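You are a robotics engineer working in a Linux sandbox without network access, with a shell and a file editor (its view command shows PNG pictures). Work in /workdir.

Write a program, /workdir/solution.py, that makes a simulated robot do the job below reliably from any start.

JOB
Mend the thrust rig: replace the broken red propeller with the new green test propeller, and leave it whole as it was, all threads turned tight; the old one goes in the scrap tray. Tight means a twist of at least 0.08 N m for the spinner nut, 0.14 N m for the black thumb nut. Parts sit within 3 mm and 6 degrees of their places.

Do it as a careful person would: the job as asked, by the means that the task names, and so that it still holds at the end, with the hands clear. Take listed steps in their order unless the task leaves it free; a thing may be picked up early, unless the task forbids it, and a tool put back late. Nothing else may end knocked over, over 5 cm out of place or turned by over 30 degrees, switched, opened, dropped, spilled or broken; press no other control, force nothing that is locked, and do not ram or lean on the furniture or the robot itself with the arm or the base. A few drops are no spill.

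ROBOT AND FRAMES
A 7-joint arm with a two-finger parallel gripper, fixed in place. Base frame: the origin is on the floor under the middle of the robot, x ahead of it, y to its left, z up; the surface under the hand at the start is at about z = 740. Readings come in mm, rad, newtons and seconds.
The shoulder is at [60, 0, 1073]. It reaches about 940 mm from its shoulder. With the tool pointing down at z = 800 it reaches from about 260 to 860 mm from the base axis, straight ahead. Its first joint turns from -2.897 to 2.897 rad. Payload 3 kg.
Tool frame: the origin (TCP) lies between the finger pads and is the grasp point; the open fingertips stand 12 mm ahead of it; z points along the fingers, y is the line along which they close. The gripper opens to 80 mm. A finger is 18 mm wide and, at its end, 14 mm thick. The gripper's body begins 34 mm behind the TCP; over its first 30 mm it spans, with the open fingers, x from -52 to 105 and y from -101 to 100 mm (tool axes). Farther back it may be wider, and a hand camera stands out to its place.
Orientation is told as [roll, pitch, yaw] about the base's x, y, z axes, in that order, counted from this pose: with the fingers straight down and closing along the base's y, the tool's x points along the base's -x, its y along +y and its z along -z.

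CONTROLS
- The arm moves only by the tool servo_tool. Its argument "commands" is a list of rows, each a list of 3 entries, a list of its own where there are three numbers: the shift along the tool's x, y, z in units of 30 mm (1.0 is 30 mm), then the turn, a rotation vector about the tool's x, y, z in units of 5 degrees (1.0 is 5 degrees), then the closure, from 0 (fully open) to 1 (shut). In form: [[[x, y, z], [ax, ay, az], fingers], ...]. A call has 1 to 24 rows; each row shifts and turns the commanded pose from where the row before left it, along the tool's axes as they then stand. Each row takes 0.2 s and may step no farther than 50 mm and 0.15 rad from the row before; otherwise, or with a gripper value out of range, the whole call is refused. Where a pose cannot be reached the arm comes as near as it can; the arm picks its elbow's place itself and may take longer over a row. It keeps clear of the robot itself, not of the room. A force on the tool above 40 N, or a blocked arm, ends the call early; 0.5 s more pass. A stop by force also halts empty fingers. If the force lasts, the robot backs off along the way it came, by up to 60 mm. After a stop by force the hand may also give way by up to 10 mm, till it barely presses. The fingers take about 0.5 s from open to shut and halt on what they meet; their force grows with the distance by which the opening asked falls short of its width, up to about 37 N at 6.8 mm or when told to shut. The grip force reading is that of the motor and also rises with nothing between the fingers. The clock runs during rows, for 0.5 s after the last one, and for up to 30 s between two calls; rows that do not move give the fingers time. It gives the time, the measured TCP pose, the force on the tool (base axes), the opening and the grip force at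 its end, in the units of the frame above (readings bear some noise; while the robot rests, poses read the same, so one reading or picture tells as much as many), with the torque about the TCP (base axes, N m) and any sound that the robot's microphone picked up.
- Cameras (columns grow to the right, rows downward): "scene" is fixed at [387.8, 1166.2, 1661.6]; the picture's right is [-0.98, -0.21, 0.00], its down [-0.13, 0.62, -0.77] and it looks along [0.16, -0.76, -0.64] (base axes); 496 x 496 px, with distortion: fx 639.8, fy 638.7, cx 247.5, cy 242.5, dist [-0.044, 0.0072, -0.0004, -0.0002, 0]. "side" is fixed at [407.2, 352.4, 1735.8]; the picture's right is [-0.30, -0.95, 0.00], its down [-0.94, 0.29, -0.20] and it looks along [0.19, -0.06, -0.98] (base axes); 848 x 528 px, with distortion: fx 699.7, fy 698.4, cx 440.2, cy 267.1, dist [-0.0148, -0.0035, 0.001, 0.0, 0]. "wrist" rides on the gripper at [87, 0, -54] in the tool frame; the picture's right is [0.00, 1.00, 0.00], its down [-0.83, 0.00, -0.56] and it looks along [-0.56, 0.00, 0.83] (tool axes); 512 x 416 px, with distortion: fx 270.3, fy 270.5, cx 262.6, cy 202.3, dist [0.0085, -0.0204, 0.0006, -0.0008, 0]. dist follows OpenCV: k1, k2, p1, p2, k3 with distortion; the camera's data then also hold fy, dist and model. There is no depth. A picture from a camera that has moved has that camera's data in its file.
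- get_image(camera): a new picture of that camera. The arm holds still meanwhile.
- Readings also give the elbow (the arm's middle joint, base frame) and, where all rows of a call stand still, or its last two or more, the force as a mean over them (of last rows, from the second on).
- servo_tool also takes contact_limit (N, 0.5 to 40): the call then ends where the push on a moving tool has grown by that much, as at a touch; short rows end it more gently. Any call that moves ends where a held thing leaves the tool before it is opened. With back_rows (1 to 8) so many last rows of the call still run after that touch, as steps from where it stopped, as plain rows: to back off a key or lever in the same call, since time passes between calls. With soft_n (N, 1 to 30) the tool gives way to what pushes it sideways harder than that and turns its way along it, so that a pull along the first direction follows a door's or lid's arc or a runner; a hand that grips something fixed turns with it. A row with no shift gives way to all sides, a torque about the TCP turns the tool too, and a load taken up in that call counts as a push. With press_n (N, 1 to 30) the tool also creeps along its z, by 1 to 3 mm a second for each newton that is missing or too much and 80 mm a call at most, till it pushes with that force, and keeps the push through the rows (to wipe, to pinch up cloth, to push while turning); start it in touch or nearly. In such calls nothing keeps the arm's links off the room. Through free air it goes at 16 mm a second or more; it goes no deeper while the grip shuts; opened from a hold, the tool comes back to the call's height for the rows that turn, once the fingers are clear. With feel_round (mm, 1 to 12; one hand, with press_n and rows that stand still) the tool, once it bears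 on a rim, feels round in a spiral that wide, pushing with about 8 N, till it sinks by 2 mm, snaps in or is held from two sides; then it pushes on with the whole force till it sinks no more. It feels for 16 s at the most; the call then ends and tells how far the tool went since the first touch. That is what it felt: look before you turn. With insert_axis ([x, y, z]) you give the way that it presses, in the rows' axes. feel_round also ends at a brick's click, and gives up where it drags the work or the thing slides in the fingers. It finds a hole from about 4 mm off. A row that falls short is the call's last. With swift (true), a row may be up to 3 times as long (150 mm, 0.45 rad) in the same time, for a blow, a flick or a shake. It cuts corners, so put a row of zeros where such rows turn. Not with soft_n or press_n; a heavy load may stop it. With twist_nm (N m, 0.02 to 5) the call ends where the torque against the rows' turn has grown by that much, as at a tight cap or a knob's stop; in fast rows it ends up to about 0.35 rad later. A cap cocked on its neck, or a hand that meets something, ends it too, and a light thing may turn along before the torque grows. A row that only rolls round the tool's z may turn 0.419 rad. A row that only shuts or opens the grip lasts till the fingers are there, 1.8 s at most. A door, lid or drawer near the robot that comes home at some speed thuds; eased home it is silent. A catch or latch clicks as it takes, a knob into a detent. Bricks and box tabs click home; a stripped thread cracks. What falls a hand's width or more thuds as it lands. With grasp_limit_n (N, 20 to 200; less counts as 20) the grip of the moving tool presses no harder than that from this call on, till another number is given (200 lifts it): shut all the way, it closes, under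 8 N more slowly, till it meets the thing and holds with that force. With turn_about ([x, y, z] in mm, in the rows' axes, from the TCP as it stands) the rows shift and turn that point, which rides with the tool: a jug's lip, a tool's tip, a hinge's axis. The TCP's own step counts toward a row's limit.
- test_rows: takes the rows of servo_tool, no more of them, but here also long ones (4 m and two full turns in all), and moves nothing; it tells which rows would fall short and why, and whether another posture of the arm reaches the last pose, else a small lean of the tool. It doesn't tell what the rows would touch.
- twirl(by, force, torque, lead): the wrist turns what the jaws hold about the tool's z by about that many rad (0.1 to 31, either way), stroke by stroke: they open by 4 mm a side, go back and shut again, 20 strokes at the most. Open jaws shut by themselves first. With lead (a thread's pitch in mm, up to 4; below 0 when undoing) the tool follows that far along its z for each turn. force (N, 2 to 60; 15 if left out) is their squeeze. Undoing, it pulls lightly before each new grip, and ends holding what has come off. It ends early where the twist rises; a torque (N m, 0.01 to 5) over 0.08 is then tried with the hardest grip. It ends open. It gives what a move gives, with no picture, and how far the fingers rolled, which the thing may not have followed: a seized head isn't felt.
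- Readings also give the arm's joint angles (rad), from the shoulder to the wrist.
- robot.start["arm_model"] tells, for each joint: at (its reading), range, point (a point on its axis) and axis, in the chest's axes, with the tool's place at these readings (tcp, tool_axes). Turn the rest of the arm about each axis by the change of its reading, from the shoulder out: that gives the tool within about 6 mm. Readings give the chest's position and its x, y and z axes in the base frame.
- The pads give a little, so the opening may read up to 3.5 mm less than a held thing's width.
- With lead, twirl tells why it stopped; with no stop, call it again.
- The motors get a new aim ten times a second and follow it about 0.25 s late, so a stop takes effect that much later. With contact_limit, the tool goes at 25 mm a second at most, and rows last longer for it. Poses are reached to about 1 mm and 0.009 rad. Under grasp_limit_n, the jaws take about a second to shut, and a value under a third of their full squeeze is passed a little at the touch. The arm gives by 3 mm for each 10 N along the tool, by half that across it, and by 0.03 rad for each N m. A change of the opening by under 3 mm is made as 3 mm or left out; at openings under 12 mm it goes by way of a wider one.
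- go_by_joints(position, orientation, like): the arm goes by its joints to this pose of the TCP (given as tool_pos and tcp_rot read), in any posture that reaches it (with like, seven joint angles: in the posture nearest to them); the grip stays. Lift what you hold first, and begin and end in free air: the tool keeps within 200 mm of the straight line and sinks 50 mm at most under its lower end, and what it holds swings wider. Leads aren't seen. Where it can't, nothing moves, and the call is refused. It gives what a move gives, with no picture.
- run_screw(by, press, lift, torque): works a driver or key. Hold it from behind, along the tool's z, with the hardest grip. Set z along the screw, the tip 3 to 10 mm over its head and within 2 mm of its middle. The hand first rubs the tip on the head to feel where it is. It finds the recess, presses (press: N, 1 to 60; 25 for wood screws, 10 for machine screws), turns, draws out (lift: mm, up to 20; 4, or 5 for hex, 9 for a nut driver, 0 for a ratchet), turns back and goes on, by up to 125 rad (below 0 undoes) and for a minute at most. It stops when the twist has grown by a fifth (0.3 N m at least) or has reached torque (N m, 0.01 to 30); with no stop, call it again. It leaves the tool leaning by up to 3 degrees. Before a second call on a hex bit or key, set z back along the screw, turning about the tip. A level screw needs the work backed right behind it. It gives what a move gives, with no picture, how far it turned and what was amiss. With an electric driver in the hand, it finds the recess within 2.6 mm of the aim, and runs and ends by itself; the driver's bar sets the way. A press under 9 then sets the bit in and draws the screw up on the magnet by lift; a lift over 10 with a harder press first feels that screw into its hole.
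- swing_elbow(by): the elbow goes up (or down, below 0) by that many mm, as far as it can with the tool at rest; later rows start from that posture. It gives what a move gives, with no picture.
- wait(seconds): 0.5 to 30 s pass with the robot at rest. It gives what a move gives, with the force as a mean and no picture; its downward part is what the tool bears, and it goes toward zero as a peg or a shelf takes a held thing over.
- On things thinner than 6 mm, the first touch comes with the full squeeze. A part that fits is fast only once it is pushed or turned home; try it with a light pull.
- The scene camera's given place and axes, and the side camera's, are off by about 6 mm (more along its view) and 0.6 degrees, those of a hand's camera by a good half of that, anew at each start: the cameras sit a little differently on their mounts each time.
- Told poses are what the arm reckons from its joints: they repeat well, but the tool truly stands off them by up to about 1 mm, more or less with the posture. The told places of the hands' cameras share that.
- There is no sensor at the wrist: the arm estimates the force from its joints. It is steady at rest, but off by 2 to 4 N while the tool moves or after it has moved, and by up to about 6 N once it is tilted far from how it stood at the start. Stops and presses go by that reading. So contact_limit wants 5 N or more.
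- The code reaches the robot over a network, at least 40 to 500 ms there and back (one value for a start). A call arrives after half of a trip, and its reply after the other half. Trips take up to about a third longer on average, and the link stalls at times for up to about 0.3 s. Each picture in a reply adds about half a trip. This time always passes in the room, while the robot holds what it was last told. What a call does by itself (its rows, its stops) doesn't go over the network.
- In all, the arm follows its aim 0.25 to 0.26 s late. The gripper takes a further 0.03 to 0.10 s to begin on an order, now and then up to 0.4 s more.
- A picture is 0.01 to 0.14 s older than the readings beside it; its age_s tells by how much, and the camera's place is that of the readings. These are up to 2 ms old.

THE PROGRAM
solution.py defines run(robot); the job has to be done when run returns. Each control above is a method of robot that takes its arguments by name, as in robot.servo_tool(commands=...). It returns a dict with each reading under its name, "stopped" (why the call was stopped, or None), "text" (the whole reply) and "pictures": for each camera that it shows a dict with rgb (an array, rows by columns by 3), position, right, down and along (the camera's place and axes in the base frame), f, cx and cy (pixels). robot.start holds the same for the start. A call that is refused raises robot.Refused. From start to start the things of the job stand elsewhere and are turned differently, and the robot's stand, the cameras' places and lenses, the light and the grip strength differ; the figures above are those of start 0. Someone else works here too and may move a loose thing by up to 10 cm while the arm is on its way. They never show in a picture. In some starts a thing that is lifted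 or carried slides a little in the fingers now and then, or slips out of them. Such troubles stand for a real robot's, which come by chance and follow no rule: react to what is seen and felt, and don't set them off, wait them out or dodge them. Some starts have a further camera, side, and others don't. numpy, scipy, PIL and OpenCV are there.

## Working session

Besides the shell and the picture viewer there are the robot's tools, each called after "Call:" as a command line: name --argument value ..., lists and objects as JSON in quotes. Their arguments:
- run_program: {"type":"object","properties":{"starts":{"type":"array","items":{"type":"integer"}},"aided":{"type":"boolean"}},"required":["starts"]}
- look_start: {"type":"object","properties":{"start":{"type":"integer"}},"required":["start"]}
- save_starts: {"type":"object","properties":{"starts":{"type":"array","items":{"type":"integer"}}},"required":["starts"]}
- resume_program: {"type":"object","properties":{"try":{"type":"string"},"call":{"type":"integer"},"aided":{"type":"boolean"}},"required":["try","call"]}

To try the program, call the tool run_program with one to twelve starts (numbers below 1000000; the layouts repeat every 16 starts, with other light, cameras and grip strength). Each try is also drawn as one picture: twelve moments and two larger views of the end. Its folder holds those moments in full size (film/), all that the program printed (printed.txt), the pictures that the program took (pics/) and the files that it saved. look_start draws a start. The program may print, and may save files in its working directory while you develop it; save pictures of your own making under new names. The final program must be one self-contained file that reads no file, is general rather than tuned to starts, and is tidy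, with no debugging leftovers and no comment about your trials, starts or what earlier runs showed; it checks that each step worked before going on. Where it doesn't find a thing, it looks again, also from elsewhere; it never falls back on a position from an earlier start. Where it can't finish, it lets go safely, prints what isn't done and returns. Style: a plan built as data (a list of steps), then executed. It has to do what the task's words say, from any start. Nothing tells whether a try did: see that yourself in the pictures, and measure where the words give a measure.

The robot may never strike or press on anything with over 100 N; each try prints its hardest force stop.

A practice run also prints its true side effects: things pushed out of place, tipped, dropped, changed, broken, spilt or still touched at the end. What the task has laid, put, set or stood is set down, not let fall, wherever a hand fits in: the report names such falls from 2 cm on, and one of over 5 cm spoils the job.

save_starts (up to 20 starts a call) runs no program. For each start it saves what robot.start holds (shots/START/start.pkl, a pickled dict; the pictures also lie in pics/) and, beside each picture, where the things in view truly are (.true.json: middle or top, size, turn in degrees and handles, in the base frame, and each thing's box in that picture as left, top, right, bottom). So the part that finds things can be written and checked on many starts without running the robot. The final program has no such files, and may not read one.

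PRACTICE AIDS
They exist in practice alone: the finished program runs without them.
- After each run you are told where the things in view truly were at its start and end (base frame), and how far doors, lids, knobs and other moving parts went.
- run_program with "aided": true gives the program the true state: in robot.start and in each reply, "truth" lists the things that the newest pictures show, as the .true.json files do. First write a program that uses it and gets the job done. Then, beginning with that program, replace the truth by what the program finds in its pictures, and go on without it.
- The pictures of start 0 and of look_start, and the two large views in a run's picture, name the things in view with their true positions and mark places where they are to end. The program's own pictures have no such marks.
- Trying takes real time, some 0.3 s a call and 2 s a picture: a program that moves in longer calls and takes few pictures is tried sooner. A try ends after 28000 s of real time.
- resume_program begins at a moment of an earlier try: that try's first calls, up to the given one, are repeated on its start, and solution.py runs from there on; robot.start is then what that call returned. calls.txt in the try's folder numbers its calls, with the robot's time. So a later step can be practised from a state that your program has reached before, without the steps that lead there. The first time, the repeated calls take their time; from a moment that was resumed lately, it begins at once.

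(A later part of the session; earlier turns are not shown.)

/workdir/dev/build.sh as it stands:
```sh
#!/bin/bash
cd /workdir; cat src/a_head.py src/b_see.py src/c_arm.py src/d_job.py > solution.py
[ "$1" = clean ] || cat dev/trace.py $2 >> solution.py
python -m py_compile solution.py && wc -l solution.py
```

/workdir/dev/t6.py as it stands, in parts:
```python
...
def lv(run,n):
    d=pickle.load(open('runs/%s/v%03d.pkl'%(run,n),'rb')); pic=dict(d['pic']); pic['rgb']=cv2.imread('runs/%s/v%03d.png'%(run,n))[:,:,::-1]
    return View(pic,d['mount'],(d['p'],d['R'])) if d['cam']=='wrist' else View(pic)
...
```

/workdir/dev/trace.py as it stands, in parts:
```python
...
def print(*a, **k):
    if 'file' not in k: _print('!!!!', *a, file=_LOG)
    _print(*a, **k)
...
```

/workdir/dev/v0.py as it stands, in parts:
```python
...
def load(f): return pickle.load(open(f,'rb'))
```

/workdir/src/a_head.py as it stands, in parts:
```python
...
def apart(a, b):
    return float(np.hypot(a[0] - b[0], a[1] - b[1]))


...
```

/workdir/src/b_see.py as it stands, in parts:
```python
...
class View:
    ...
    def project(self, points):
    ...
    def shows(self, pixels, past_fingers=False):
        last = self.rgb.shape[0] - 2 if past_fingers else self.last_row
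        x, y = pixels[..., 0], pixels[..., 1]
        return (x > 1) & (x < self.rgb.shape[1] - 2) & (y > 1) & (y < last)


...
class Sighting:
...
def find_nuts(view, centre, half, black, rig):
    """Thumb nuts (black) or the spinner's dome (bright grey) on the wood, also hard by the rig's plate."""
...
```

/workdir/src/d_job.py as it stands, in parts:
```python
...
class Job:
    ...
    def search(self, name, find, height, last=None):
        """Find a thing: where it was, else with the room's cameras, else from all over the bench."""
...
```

```bash
cd /workdir && sed -n 420,831p src/d_job.py; cat dev/t6.py; ls runs | tail -20
```

```text
        """Two grips at right angles bring a nut on open wood onto the hand's axis."""
        arm = self.arm
        for _ in range(2):
            if self.held or nut.at_home:
                self.set_aside(nut)
            seen = self.seek(nut, nut.tall * (0.6 if 'thumb' in nut.name else 0.8))
            to_rig = self.rig.place - seen.place
            facing = np.clip(nearest_angle(np.arctan2(to_rig[1], to_rig[0]), arm.bearing(seen.place)),
                             *(arm.bearing(seen.place) + np.array([-1.5, 1.5])))
            if (min(self.hand_gap(seen.place, facing + more) for more in (0, 0.8, 1.6)) > 8
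                    and self.room(nut, seen.place) > 25 and not arm.lean(nut.place).any()):
                break
            self.hold(nut)
        else:
            raise Trouble(f'the {nut.name} does not lie free')
        foot = self.level(self.come_close(nut, seen, facing + np.pi / 2, 60).place, 0)
        arm.run(arm.jaws(nut.wide + 24) + arm.path(foot + UP * (nut.tall + TIP + 8)))
        arm.creep(foot + UP * nut.grip)
        arm.settle(foot + UP * nut.grip, facing + np.pi / 2, NO_TILT, within=0.7)
        self.shut_on(nut, LIGHT)
        first = arm.place
        arm.run(arm.jaws(nut.wide + 16) + arm.roll(facing) + arm.rest())
        self.shut_on(nut, LIGHT)
        ahead = arm.axes[:, 0] * [1, 1, 0]
        foot = self.level(arm.place + ahead * np.dot(first - arm.place, ahead), 0)
        lean = np.linalg.norm(self.thread_tilt(nut, cone=True))
        if lean:
            tilt = np.cross(heading(arm.yaw), UP) * lean
            pose = self.nut_pose(nut, foot, tilt)
            arm.run(arm.jaws(nut.wide + 6) + arm.path(arm.aim + pose - arm.place, tilt=tilt, step=2.0) + arm.rest())
            arm.settle(pose, arm.yaw, tilt)
        self.shut_on(nut)
        self.lift(nut, foot, 8)

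    def grip_top(self, part, foot, yaw):
        """From close above, shut the jaws on the guard's block or on a hub."""
        arm = self.arm
        pose = foot + UP * part.grip
        arm.run(arm.jaws(part.wide + 16) + arm.path(at_height(pose, max(pose[2] + 24, arm.aim[2] - 70)), yaw))
        arm.creep(pose)
        arm.settle(pose, yaw, arm.lean(pose), within=0.4)
        self.shut_on(part)

    def pick_guard(self):
        arm, guard = self.arm, self.guard
        if guard.at_home:
            place, bar = guard.home, self.rig.yaw
            yaw = nearest_angle(bar, arm.bearing(place) + 0.8, np.pi)
            self.travel(self.level(place, self.CLEAR), yaw)
        else:
            seen = self.seek(guard, 3)
            yaw = self.best_yaw(seen.place, seen.yaw, np.pi)
            seen = self.come_close(guard, seen, yaw, 110)
            place, bar = self.level(seen.place, 0), seen.yaw
        found, axes, share = locate_guard(arm.look(), place, spin(bar), [5, 5, 0.5], [0.005, 0.005, 0.1])
        if share < 0.3:
            raise self.miss(guard, 'does not show clearly')
        foot = at_height(found, place[2])
        self.grip_top(guard, foot, nearest_angle(np.arctan2(axes[1, 0], axes[0, 0]), yaw, np.pi))
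        self.lift(guard, foot, 20 if guard.at_home else 10)

    def blades_on_shaft(self, part):
        """The yaw of the hand that grips the propeller on the shaft."""
        bearing = self.arm.bearing(part.home)
        for aside in (0, 1.5):
            view = self.look_at(part.home, self.CLEAR, bearing + aside)
            seen = find_propeller(view, part.home + UP * 5, 10, part.colour, part.length, on_wood=False)
            if seen is not None and apart(seen.place, part.home) < 20:
                return nearest_angle(seen.yaw, bearing + 0.8, np.pi)
        raise self.miss(part, 'does not show on the shaft')

    def pick_propeller(self, part):
        """Grip the hub across the blades."""
        if part.at_home:
            foot, yaw = part.home, self.blades_on_shaft(part)
            if self.blade_yaw is None:
                self.blade_yaw = yaw
        else:
            seen = self.seek(part, PEG_SEAT + 5)
            yaw = self.best_yaw(seen.place, seen.yaw, np.pi)
            seen = self.come_close(part, seen, yaw, 125)
            yaw = nearest_angle(seen.yaw, yaw, np.pi)
            foot = self.locate_hub(part, seen, yaw)
            self.bare &= self.distance(foot) > 50
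        self.grip_top(part, foot, yaw)
        self.lift(part, foot, 20 if part.at_home else 14)

    def locate_hub(self, part, seen, yaw):
        """The foot of a loose propeller's hub, from its bore as seen from two sides."""
        arm = self.arm
        sides = [yaw + way * np.pi / 2 for way in (1, -1) if self.can_turn(seen.place, yaw + way * np.pi / 2)]
        top = self.level(seen.place, PEG_SEAT + HUB_TALL)
        weight, pull = np.zeros((3, 3)), np.zeros(3)
        for side in (max(sides, key=lambda one: self.hand_gap(seen.place, one)), yaw):
            arm.run(arm.roll(side))
            arm.creep(self.level(seen.place - heading(side) * 20, 88))
            view = arm.look()
            bore = find_hole(view, top, 14)
            if bore is None:
                raise Trouble(f'the hub of the {part.name} does not show')
            ray = (bore.place - view.eye) / np.linalg.norm(bore.place - view.eye)
            across = np.eye(3) - np.outer(ray, ray)
            weight, pull = weight + across, pull + across @ view.eye
        top = np.linalg.solve(weight, pull)
        rest = min((0.0, TRAY_FLOOR, PEG_SEAT), key=lambda one: abs(self.bench + one + HUB_TALL - top[2]))
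        if abs(self.bench + rest + HUB_TALL - top[2]) > 4:
            raise Trouble(f'the hub of the {part.name} does not show clearly')
        part.place = self.level(top, rest)
        return part.place

    # ------------------------------------------------------------ threads

    def thread_tilt(self, nut, cone):
        """The lean that the hand needs at this nut; a swing round it needs a little more."""
        tilt = self.arm.lean(nut.home + UP * (nut.grip + 6))
        size = np.linalg.norm(tilt)
        return tilt * (1 / np.cos(self.CONE) + 0.005 / size) if cone and size else tilt

    @staticmethod
    def nut_pose(nut, foot, tilt):
        """The TCP for a grip on a nut; a leaning hand stands higher, to keep its fingertips clear."""
        return foot + UP * (nut.grip - 6) + turn(tilt) @ UP * (6 + 26 * np.linalg.norm(tilt))

    def stroke_start(self, nut, way, cone):
        """Yaw and tilt at which a stroke begins; `way` is 1 to tighten, -1 to undo."""
        bearing, tilt = self.arm.bearing(nut.home), self.thread_tilt(nut, cone)
        if cone:
            return bearing + way * self.CONE, spin(way * self.CONE) @ tilt
        return bearing + TWIST_RANGE[way > 0], tilt

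    def regrip(self, nut, way, cone, force):
        """Open, go back round the nut and grip it again."""
        arm = self.arm
        yaw, tilt = self.stroke_start(nut, way, cone)
        pose = self.nut_pose(nut, nut.home + UP * nut.rise, tilt)
        if apart(arm.place, pose) > 6 or arm.place[2] > pose[2] + 8:
            arm.run(arm.jaws(nut.wide + 12))
            self.travel(pose, yaw, tilt)
        else:
            arm.run(arm.jaws(nut.wide + 9) + arm.roll(yaw))
            arm.sync()
            if np.linalg.norm(pose - arm.place) > 3 or np.linalg.norm(tilt - arm.tilt) > 0.02:
                arm.run(arm.path(pose, yaw, tilt) + arm.rest())
        arm.settle(pose, arm.measured()[1], tilt, within=0.7, tries=2)
        self.shut_on(nut, force)

    def turn_nut(self, nut, way, cone, twist=None, angle=None, sweep=0.41):
        """One stroke with the jaws shut. Returns whether the twist stopped it."""
        arm = self.arm
        angle = angle or (2 * self.CONE if cone else STROKE)
        before, (start, yaw, tilt) = arm.measured()[1], (arm.aim, arm.yaw, arm.tilt)
        climb = -way * angle * PITCH / (2 * np.pi) * (way < 0 or nut.rise > 0)
        if cone:
            rows = []
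            for share in np.linspace(0, 1, int(np.ceil(angle / min(sweep, 0.1))) + 1)[1:]:
                swung = spin(-way * angle * share) @ tilt
                shift = self.nut_pose(nut, start, swung) - self.nut_pose(nut, start, tilt) + UP * climb * share
                rows.append(arm.row(start + shift, yaw - way * angle * share, swung))
        else:
            rows = arm.roll(yaw - way * angle, climb, sweep)
        stopped = arm.send(rows, **({'twist_nm': twist} if twist else {}))
        if stopped and 'torque' not in stopped:
            raise Trouble(stopped)
        nut.rise = float(np.clip(nut.rise + (arm.measured()[1] - before) * PITCH / (2 * np.pi), 0, nut.lead_in + 0.5))
        return bool(stopped)

    def comes_free(self):
        """A light pull, and back: does the gripped nut follow the hand?"""
        arm = self.arm
        height, aim = arm.place[2], arm.aim
        arm.send(arm.path(aim + UP * 3.4, step=1.2) + arm.rest(2))
        follows = arm.place[2] - height > 1.7
        arm.run(arm.path(aim))
        return follows

    def unscrew(self, nut):
        """Turn the nut till a pull lifts it, then take it off with the hand's back to the rig."""
        leaning = self.thread_tilt(nut, cone=False).any()
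        if nut.on_rig:
            self.sight_post(nut)
            if leaning:
                self.regrip(nut, -1, True, FIRM)
                self.turn_nut(nut, -1, True)
            for _ in range(16):
                self.regrip(nut, -1, False, LIGHT if leaning else FIRM)
                self.turn_nut(nut, -1, False)
                if nut.rise > nut.lead_in - 1.5 and self.comes_free():
                    break
            else:
                raise GiveUp(f'the {nut.name} does not come off')
        nut.rise = nut.lead_in
        try:
            self.regrip(nut, -1, True, FIRM)
        except Trouble:
            raise self.miss(nut, 'is not on its thread')
        self.lift(nut, nut.home + UP * nut.rise, 10)

    def sight_post(self, nut):
        """Take a thumb nut's place anew with the arm in the posture that it will work in."""
        if not nut.along or nut.rise:
            return
        arm, rig = self.arm, self.rig
        arm.run(arm.jaws(80))
        self.travel(self.level(nut.home, self.CLEAR), arm.bearing(nut.home))
        place, axes, share = locate_guard(arm.look(), rig.place, spin(rig.yaw), [0.5, 0.5, 0.5], [0.001, 0.001, 0.002])
        if share > 0.3:
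            nut.home = self.level(place + axes[:, 0] * nut.along, nut.seat)

    def start_thread(self, nut):
        """Set the nut on its thread and turn it till a pull no longer lifts it."""
        arm = self.arm
        cone = self.thread_tilt(nut, cone=False).any()
        self.centre_nut(nut)
        yaw, tilt = self.stroke_start(nut, 1, True)
        pose = nut.home + UP * nut.lead_in - orientation(yaw, tilt) @ nut.in_hand
        self.carry(pose, yaw, tilt)
        for ahead, aside in ((0, 0), (0, 0), (1.3, 0), (-1.3, 0), (0, 1.3), (0, -1.3)):
            arm.close_in(pose + UP * 8 + spin(yaw) @ [ahead, aside, 0], yaw, tilt)
            height = arm.touch(pose[2] - 4)
            self.check_hold()
            if height is not None and height < pose[2] + 2.5:
                nut.rise = nut.lead_in
                self.turn_nut(nut, 1, cone, angle=None if cone else self.CONE - TWIST_RANGE[0])
                if not self.comes_free():
                    self.check_hold()
                    self.held, nut.on_rig, nut.place = None, True, nut.home
                    return
            arm.creep(at_height(arm.aim, pose[2] + 14))
            self.check_hold()
        raise Trouble(f'the {nut.name} did not take the thread')

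    def pull_up(self, nut, cone):
        """Turn the nut with the hardest grip, then try it: does it at once take more than the twist asked?"""
        self.regrip(nut, 1, cone, WRENCH)
        self.turn_nut(nut, 1, cone, twist=nut.tight + 0.2, angle=0.9, sweep=0.1)
        self.regrip(nut, 1, cone, WRENCH)
        return self.turn_nut(nut, 1, cone, twist=nut.tight + 0.06, angle=0.3, sweep=0.04)

    def tighten(self, nut):
        """Run the nut down till it takes its twist, and feel that it sits on its seat."""
        arm = self.arm
        leaning = self.thread_tilt(nut, cone=False).any()
        if leaning:
            self.regrip(nut, 1, True, FIRM)
            self.turn_nut(nut, 1, True)
        for _ in range(int(nut.rise / PITCH * 1.2) + 4):
            self.regrip(nut, 1, False, LIGHT)
            left = (nut.rise + 0.1) / PITCH * 2 * np.pi
            self.turn_nut(nut, 1, False, angle=left if nut.rise and left < STROKE else STROKE)
            if not nut.rise and self.pull_up(nut, leaning):
                break
        else:
            raise Trouble(f'the {nut.name} does not get tight')
        self.let_go(nut)
        arm.run(arm.jaws(0))
        nut.rise = max(self.feel_top(nut.home + UP * nut.tall, arm.yaw) - nut.home[2] - nut.tall, 0.0)
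        if nut.rise > 1.5:
            raise Trouble(f'the {nut.name} stands over its seat')
        nut.rise = 0.0

    # ------------------------------------------------------------ the steps of the plan

    def take_off(self, name):
        part = self.parts[name]
        if part.on_rig:
            self.check_spot(part)
        self.set_aside(part)

    def screw_on(self, name):
        nut = self.parts[name]
        if not nut.on_rig:
            self.start_thread(nut)
        self.tighten(nut)

    def scrap(self, name):
        """Set the propeller down in the middle of the tray, along its length."""
        arm, part = self.arm, self.parts[name]
        tray = self.seek_tray()
        self.hold(part)
        across = heading(tray.yaw + np.pi / 2)
        spot = self.level(tray.place + across * 10 * np.sign(np.dot(across, arm.shoulder - tray.place)), TRAY_FLOOR)
        self.lower_onto(part, spot, self.best_yaw(spot, tray.yaw, np.pi))
        round_it = Chart(arm.look(), spot - heading(arm.yaw) * 25, 28, 1.0)
        if wooden(round_it).sum() > 0.3 * round_it.known.sum():
            raise Trouble('the tray is no longer under the hand')
        self.note_left(part)
        self.let_go(part)
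        tray = self.seek_tray()
        seen = self.finder(part)(arm.look(), self.level(tray.place, TRAY_FLOOR + 5), 40)
        if seen is None or any(np.abs((seen.place - tray.place) @ spin(tray.yaw))[:2] > (50, 40)):
            raise Trouble(f'the {name} does not show in the tray')

    def mount_propeller(self, name):
        """Slip the hub over the shaft, then set the blades as the old ones stood."""
        arm, part = self.arm, self.parts[name]
        if not part.on_rig:
            self.hold(part)
            yaw, clear = self.blade_yaw, SHAFT_TOP - HUB_SEAT
            pose = part.home - orientation(yaw) @ part.in_hand
            self.carry(pose, yaw, NO_TILT)
            for ahead, aside in ((0, 0), (1.4, 0), (-1.4, 0), (0, 1.4), (0, -1.4), (2.8, 0), (-2.8, 0)):
                arm.close_in(pose + UP * (clear + 4) + spin(yaw) @ [ahead, aside, 0], yaw, NO_TILT)
                height = arm.touch(pose[2] - 3)
                self.check_hold()
                if height is not None and height < pose[2] + 8:
                    break
                arm.creep(at_height(arm.aim, pose[2] + clear + 14))
            else:
                self.set_aside(part)
                raise Trouble(f'the {name} does not go on the shaft')
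            part.on_rig, part.place = True, part.home
            self.let_go(part)
        for _ in range(3):
            yaw = self.blades_on_shaft(part)
            off = nearest_angle(self.blade_yaw - yaw, 0, np.pi)
            if abs(off) < 0.04:
                return
            self.grip_top(part, part.home, yaw)
            arm.run(arm.roll(arm.yaw + off, sweep=0.05) + arm.rest())
            self.let_go(part)
        raise Trouble(f'the blades of the {name} do not stay in line')

    def mount_guard(self):
        """Set the guard over its two studs, aimed by how it shows in the hand."""
        arm, guard = self.arm, self.guard
        near, far = (part.home for part in self.parts.values() if part.along)
        home, clear = at_height((near + far) / 2, guard.home[2]), STUD_TOP - GUARD_SEAT
        bar = np.arctan2(far[1] - near[1], far[0] - near[0])
        if not guard.on_rig:
            self.hold(guard)
            yaw = bar = nearest_angle(bar, arm.bearing(home) + 0.8, np.pi)
            self.carry(home, yaw, NO_TILT)
            place, axes = guard.in_hand, HAND_DOWN
            for ahead, aside in ((0, 0), (0, 0), (1.2, 0), (-1.2, 0), (0, 1.2), (0, -1.2)):
                view = arm.look()
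                hand, hand_axes = view.tool
                place, axes, share = locate_guard(view, hand + hand_axes @ place, hand_axes @ axes,
                                                  [4, 4, 4], [0.1, 0.1, 0.03])
                if share < 0.25:
                    self.set_aside(guard)
                    raise Trouble('the guard does not show clearly in the hand')
                place, axes = hand_axes.T @ (place - hand), hand_axes.T @ axes
                yaw, tilt = yaw_and_tilt(spin(bar) @ axes.T, yaw)
                pose = home - orientation(yaw, tilt) @ place
                arm.close_in(pose + UP * (clear + 3) + spin(bar) @ [ahead, aside, 0], yaw, tilt)
                height = arm.touch(pose[2] - 4)
                self.check_hold()
                if height is not None and height < pose[2] + 3:
                    break
                arm.creep(at_height(arm.aim, pose[2] + clear + 13))
            else:
                self.set_aside(guard)
                raise Trouble('the guard does not go on its posts')
            guard.on_rig, guard.place = True, home
            self.let_go(guard)
        self.check_guard()

    def check_guard(self):
        rig = self.rig
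        self.travel(self.level(rig.place, 175), self.arm.bearing(rig.place))
        place, axes, share = locate_guard(self.arm.look(), rig.place, spin(rig.yaw), [4, 4, 4], [0.1, 0.1, 0.1])
        if share < 0.3 or np.linalg.norm(place - rig.place) > 2.5 or axes[2, 2] < np.cos(0.035):
            raise Trouble('the guard does not sit on its posts')

    def withdraw(self):
        arm = self.arm
        bearing = arm.bearing(self.rig.place)
        arm.run(arm.jaws(80))
        self.travel(self.level(self.rig.place - heading(bearing) * 220, 320), bearing)


PLAN = [
    ('find the rig', Job.find_rig),
    ('measure the rig', Job.measure_rig),
    ('survey the bench', Job.survey_bench),
    ('take off the near thumb nut', Job.take_off, 'near thumb nut'),
    ('take off the far thumb nut', Job.take_off, 'far thumb nut'),
    ('take off the guard', Job.take_off, 'guard'),
    ('take off the spinner nut', Job.take_off, 'spinner nut'),
    ('put the red propeller in the scrap tray', Job.scrap, 'red propeller'),
    ('put the green propeller on the shaft', Job.mount_propeller, 'green propeller'),
    ('screw the spinner nut on tight', Job.screw_on, 'spinner nut'),
    ('put the guard on its posts', Job.mount_guard),
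    ('screw the near thumb nut on tight', Job.screw_on, 'near thumb nut'),
    ('screw the far thumb nut on tight', Job.screw_on, 'far thumb nut'),
    ('check the guard', Job.check_guard),
    ('take the hand clear', Job.withdraw),
]
TRIES = 5


def attempt(job, title, action, *arguments):
    for _ in range(TRIES):
        try:
            return action(job, *arguments)
        except Trouble as trouble:
            print(f'{title}: {trouble}')
            job.recover()
    raise GiveUp(f'{TRIES} tries failed')


def run(robot):
    job = Job(robot)
    for number, step in enumerate(PLAN):
        try:
            attempt(job, *step)
        except (GiveUp, Trouble) as reason:
            job.stand_down()
            print(f'Stopped at "{step[0]}": {reason}.')
            print('Not done: ' + '; '.join(title for title, *_ in PLAN[number:]) + '.')
            return
    print('The rig is mended.')
exec(open('src/a_head.py').read()); exec(open('src/b_see.py').read())
import pickle,sys
def lv(run,n):
    d=pickle.load(open('runs/%s/v%03d.pkl'%(run,n),'rb')); pic=dict(d['pic']); pic['rgb']=cv2.imread('runs/%s/v%03d.png'%(run,n))[:,:,::-1]
    return View(pic,d['mount'],(d['p'],d['R'])) if d['cam']=='wrist' else View(pic)
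if __name__=='__main__':
    out=[]
    for run,rig in (('015_start26',(337,678)),('015_start14',(725,412))):
        row=[];bare=None
        for n in (8,9,10):
            c=Chart(lv(run,n),np.array([*rig,741.]),520,4.0); w=ndimage.binary_closing(wooden(c))
            if n<10: bare=w if bare is None else bare|w
            im=(c.rgb*c.known[...,None]).astype(np.uint8); im[w]=im[w]//2+np.array([0,0,100],np.uint8); row.append(im)
        row.append(np.repeat((bare*255).astype(np.uint8)[...,None],3,-1)); out.append(np.hstack(row)[::-1])
    cv2.imwrite('view/bare.png',cv2.resize(np.vstack(out)[:,:,::-1],None,fx=1.5,fy=1.5))
012_start26
012_start3
013_start14
014_start14
015_start0
015_start14
015_start26
015_start3
016_start1
016_start11
016_start12
016_start13
016_start15
016_start2
016_start26
016_start5
016_start6
016_start7
016_start8
016_start9
```

```bash
cd /workdir && dev/build.sh && cat > /tmp/t.py <<'E'
exec(open('dev/t6.py').read().split("if __name__")[0])
import re,glob
for run in ['016_start8','016_start2','016_start12','016_start7','016_start15']:
    L=open('runs/%s/log.txt'%run).read().split('\n')
    cal=[l for l in L if '= calibrate' in l][-1]
    m=re.search(r'place=\(\[([^\]]*)\]\), yaw=\(?([-\d.]+)',cal)
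    rig=Sighting(np.array([float(x) for x in m.group(1).split(',')]),float(m.group(2)))
    print(run,rig)
    last=None
    for l in L:
        mm=re.search(r' v(\d\d\d) ',l)
        if mm: last=int(mm.group(1)); ll=l
        if '= find_nuts' in l:
            d=pickle.load(open('runs/%s/v%03d.pkl'%(run,last),'rb'))
            v=lv(run,last)
            tr=[t for t in d['truth'] or [] if ('nut' in t['name']) and 'centre' in t and t['centre'][2]<770]
            for t in tr:
                c=np.array(t['centre'],float); black='thumb' in t['name']
                c[2]=740+(7.5 if black else 16)
                if not v.shows(v.project(c)): continue
                f=find_nuts(v,c,130 if d['cam']=='wrist' else 600,black,rig)
                f=sorted(f,key=lambda o:apart(o.place,c))
                print('  ',last,d['cam'],t['name'],t['centre'],t.get('tilt'),'n',len(f),[( round(apart(o.place,c),1),round(o.width),round(o.length),round(o.score,2)) for o in f[:2]])
E
python /tmp/t.py
```

```text
1458 solution.py
016_start8 Sighting(place=array([433.24, 591.51, 839.4 ]), yaw=2.354714815921266, score=1.0, length=0.0, width=0.0)
   24 wrist black thumb nut [300.0, 630.0, 746.0] 0 n 1 [(1.2, 20, 22, np.float64(1.0))]
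   25 wrist black thumb nut [300.0, 630.0, 746.0] 0 n 1 [(1.6, 21, 26, np.float64(1.0))]
   26 wrist black thumb nut [300.0, 630.0, 746.0] 0 n 1 [(1.2, 20, 22, np.float64(1.0))]
   27 wrist black thumb nut [300.0, 630.0, 746.0] 0 n 1 [(1.5, 21, 26, np.float64(1.0))]
   28 wrist black thumb nut [300.0, 630.0, 746.0] 0 n 1 [(1.4, 20, 21, np.float64(1.0))]
   29 wrist black thumb nut [300.0, 630.0, 746.0] 0 n 1 [(1.7, 21, 26, np.float64(1.0))]
   30 wrist black thumb nut [300.0, 630.0, 746.0] 0 n 1 [(1.5, 20, 21, np.float64(1.0))]
   32 wrist black thumb nut [300.0, 630.0, 746.0] 0 n 1 [(1.2, 20, 22, np.float64(1.0))]
   33 wrist black thumb nut [300.0, 630.0, 746.0] 0 n 1 [(1.8, 21, 26, np.float64(1.0))]
   34 wrist black thumb nut [300.0, 630.0, 746.0] 0 n 1 [(1.4, 20, 21, np.float64(1.0))]
   35 wrist black thumb nut [300.0, 630.0, 746.0] 0 n 1 [(1.6, 21, 25, np.float64(1.0))]
   36 wrist black thumb nut [300.0, 630.0, 746.0] 0 n 1 [(1.1, 20, 21, np.float64(1.0))]
   37 wrist black thumb nut [300.0, 630.0, 746.0] 0 n 1 [(1.6, 21, 26, np.float64(1.0))]
   38 wrist black thumb nut [300.0, 630.0, 746.0] 0 n 1 [(1.2, 20, 21, np.float64(1.0))]
   40 wrist black thumb nut [300.0, 630.0, 746.0] 0 n 1 [(1.2, 20, 22, np.float64(1.0))]
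   41 wrist black thumb nut [300.0, 630.0, 746.0] 0 n 1 [(1.5, 21, 26, np.float64(1.0))]
   42 wrist black thumb nut [300.0, 630.0, 746.0] 0 n 1 [(1.1, 20, 21, np.float64(1.0))]
   43 wrist black thumb nut [300.0, 630.0, 746.0] 0 n 1 [(1.6, 22, 26, np.float64(1.0))]
   44 wrist black thumb nut [300.0, 630.0, 746.0] 0 n 1 [(1.2, 20, 21, np.float64(1.0))]
   45 wrist black thumb nut [300.0, 630.0, 746.0] 0 n 1 [(1.9, 21, 25, np.float64(1.0))]
   46 wrist black thumb nut [300.0, 630.0, 746.0] 0 n 1 [(1.1, 20, 21, np.float64(1.0))]
   48 wrist black thumb nut [300.0, 630.0, 746.0] 0 n 1 [(1.1, 20, 21, np.float64(1.0))]
   49 wrist black thumb nut [300.0, 630.0, 746.0] 0 n 1 [(1.8, 21, 26, np.float64(1.0))]
   50 wrist black thumb nut [300.0, 630.0, 746.0] 0 n 1 [(1.3, 20, 21, np.float64(1.0))]
   51 wrist black thumb nut [300.0, 630.0, 746.0] 0 n 1 [(1.7, 21, 26, np.float64(1.0))]
   52 wrist black thumb nut [300.0, 630.0, 746.0] 0 n 1 [(0.9, 20, 21, np.float64(1.0))]
   53 wrist black thumb nut [300.0, 630.0, 746.0] 0 n 1 [(1.6, 21, 26, np.float64(1.0))]
   54 wrist black thumb nut [300.0, 630.0, 746.0] 0 n 1 [(1.2, 20, 22, np.float64(1.0))]
016_start2 Sighting(place=array([724.94, 411.6 , 841.1 ]), yaw=1.5712890252464313, score=1.0, length=0.0, width=0.0)
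   26 side black thumb nut [513.0, 571.0, 746.0] 0 n 2 [(146.4, 25, 30, np.float64(0.63)), (270.3, 16, 18, np.float64(0.81))]
   28 wrist black thumb nut [513.0, 571.0, 746.0] 0 n 1 [(2.7, 16, 18, np.float64(1.0))]
   29 wrist black thumb nut [513.0, 571.0, 746.0] 0 n 1 [(1.8, 19, 20, np.float64(1.0))]
   30 wrist black thumb nut [513.0, 571.0, 746.0] 0 n 1 [(4.9, 20, 22, np.float64(0.98))]
   80 wrist spinner nut [658.0, 85.0, 750.0] 0 n 1 [(0.6, 7, 10, np.float64(1.0))]
   81 wrist spinner nut [658.0, 85.0, 750.0] 0 n 1 [(0.9, 10, 15, np.float64(0.81))]
   99 side black thumb nut [489.0, 256.0, 746.0] 0 n 2 [(7.4, 15, 16, np.float64(1.0)), (407.0, 15, 18, np.float64(0.8))]
   100 scene black thumb nut [489.0, 256.0, 746.0] 0 n 1 [(5.0, 15, 17, np.float64(1.0))]
   101 wrist black thumb nut [489.0, 256.0, 746.0] 0 n 1 [(1.3, 19, 20, np.float64(1.0))]
   102 wrist black thumb nut [489.0, 256.0, 746.0] 0 n 1 [(3.8, 20, 23, np.float64(1.0))]
016_start12 Sighting(place=array([675.45, 361.63, 840.1 ]), yaw=1.568655896655913, score=1.0, length=0.0, width=0.0)
   61 wrist spinner nut [455.0, 201.0, 750.0] 0 n 1 [(0.9, 7, 10, np.float64(1.0))]
   61 wrist black thumb nut [551.0, 174.0, 746.0] 0 n 1 [(1.7, 18, 21, np.float64(1.0))]
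   62 wrist spinner nut [455.0, 201.0, 750.0] 0 n 1 [(0.2, 9, 14, np.float64(0.67))]
   86 wrist black thumb nut [551.0, 174.0, 746.0] 0 n 1 [(1.2, 19, 21, np.float64(1.0))]
   87 wrist black thumb nut [551.0, 174.0, 746.0] 0 n 1 [(2.6, 20, 24, np.float64(0.8))]
   93 wrist black thumb nut [515.0, 522.0, 746.0] 0 n 1 [(1.8, 19, 20, np.float64(1.0))]
   94 wrist black thumb nut [515.0, 522.0, 746.0] 0 n 1 [(3.7, 20, 24, np.float64(0.76))]
016_start7 Sighting(place=array([675.07, 461.6 , 839.5 ]), yaw=1.5744917838367434, score=1.0, length=0.0, width=0.0)
   24 wrist black thumb nut [487.0, 669.0, 746.0] 0 n 1 [(1.5, 18, 19, np.float64(1.0))]
   25 wrist black thumb nut [487.0, 669.0, 746.0] 0 n 1 [(0.2, 19, 19, np.float64(1.0))]
   26 wrist black thumb nut [487.0, 669.0, 746.0] 0 n 1 [(3.1, 20, 20, np.float64(0.94))]
   65 wrist spinner nut [411.0, 313.0, 750.0] 0 n 1 [(1.2, 5, 9, np.float64(1.0))]
   65 wrist black thumb nut [509.0, 305.0, 746.0] 0 n 1 [(2.4, 18, 19, np.float64(1.0))]
   66 wrist spinner nut [411.0, 313.0, 750.0] 0 n 1 [(0.7, 9, 14, np.float64(0.77))]
   82 wrist black thumb nut [509.0, 305.0, 746.0] 0 n 1 [(1.0, 18, 19, np.float64(1.0))]
   82 wrist black thumb nut [439.0, 618.0, 746.0] 0 n 0 []
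   83 wrist black thumb nut [509.0, 305.0, 746.0] 0 n 1 [(3.7, 20, 21, np.float64(0.94))]
   89 wrist black thumb nut [439.0, 618.0, 746.0] 0 n 1 [(0.9, 19, 19, np.float64(1.0))]
   90 wrist black thumb nut [439.0, 618.0, 746.0] 0 n 1 [(3.3, 20, 21, np.float64(0.92))]
   94 wrist black thumb nut [549.0, 589.0, 746.0] 0 n 1 [(0.5, 19, 19, np.float64(1.0))]
   95 wrist black thumb nut [549.0, 589.0, 746.0] 0 n 1 [(1.1, 19, 19, np.float64(1.0))]
   96 wrist black thumb nut [549.0, 589.0, 746.0] 0 n 1 [(3.6, 19, 21, np.float64(0.92))]
016_start15 Sighting(place=array([361.78, 662.89, 840.4 ]), yaw=2.3550307842530787, score=1.0, length=0.0, width=0.0)
   59 wrist spinner nut [74.0, 582.0, 750.0] 0 n 1 [(1.1, 6, 10, np.float64(1.0))]
   59 wrist black thumb nut [135.0, 662.0, 746.0] 0 n 1 [(1.6, 19, 21, np.float64(1.0))]
   60 wrist spinner nut [74.0, 582.0, 750.0] 0 n 1 [(0.5, 11, 15, np.float64(0.76))]
   76 wrist black thumb nut [362.0, 435.0, 746.0] 0 n 1 [(1.1, 19, 20, np.float64(1.0))]
   77 wrist black thumb nut [362.0, 435.0, 746.0] 0 n 1 [(2.2, 20, 26, np.float64(0.91))]
   81 wrist black thumb nut [363.0, 440.0, 746.0] 0 n 1 [(0.9, 19, 20, np.float64(1.0))]
   82 wrist black thumb nut [363.0, 440.0, 746.0] 0 n 1 [(2.0, 20, 25, np.float64(0.9))]
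   88 wrist black thumb nut [135.0, 662.0, 746.0] 0 n 1 [(0.9, 19, 20, np.float64(1.0))]
   89 wrist black thumb nut [111.0, 607.0, 746.0] 0 n 1 [(1.2, 19, 21, np.float64(1.0))]
   90 wrist black thumb nut [111.0, 607.0, 746.0] 0 n 1 [(0.9, 19, 20, np.float64(1.0))]
   91 wrist black thumb nut [111.0, 607.0, 746.0] 0 n 1 [(2.7, 20, 24, np.float64(0.89))]
```

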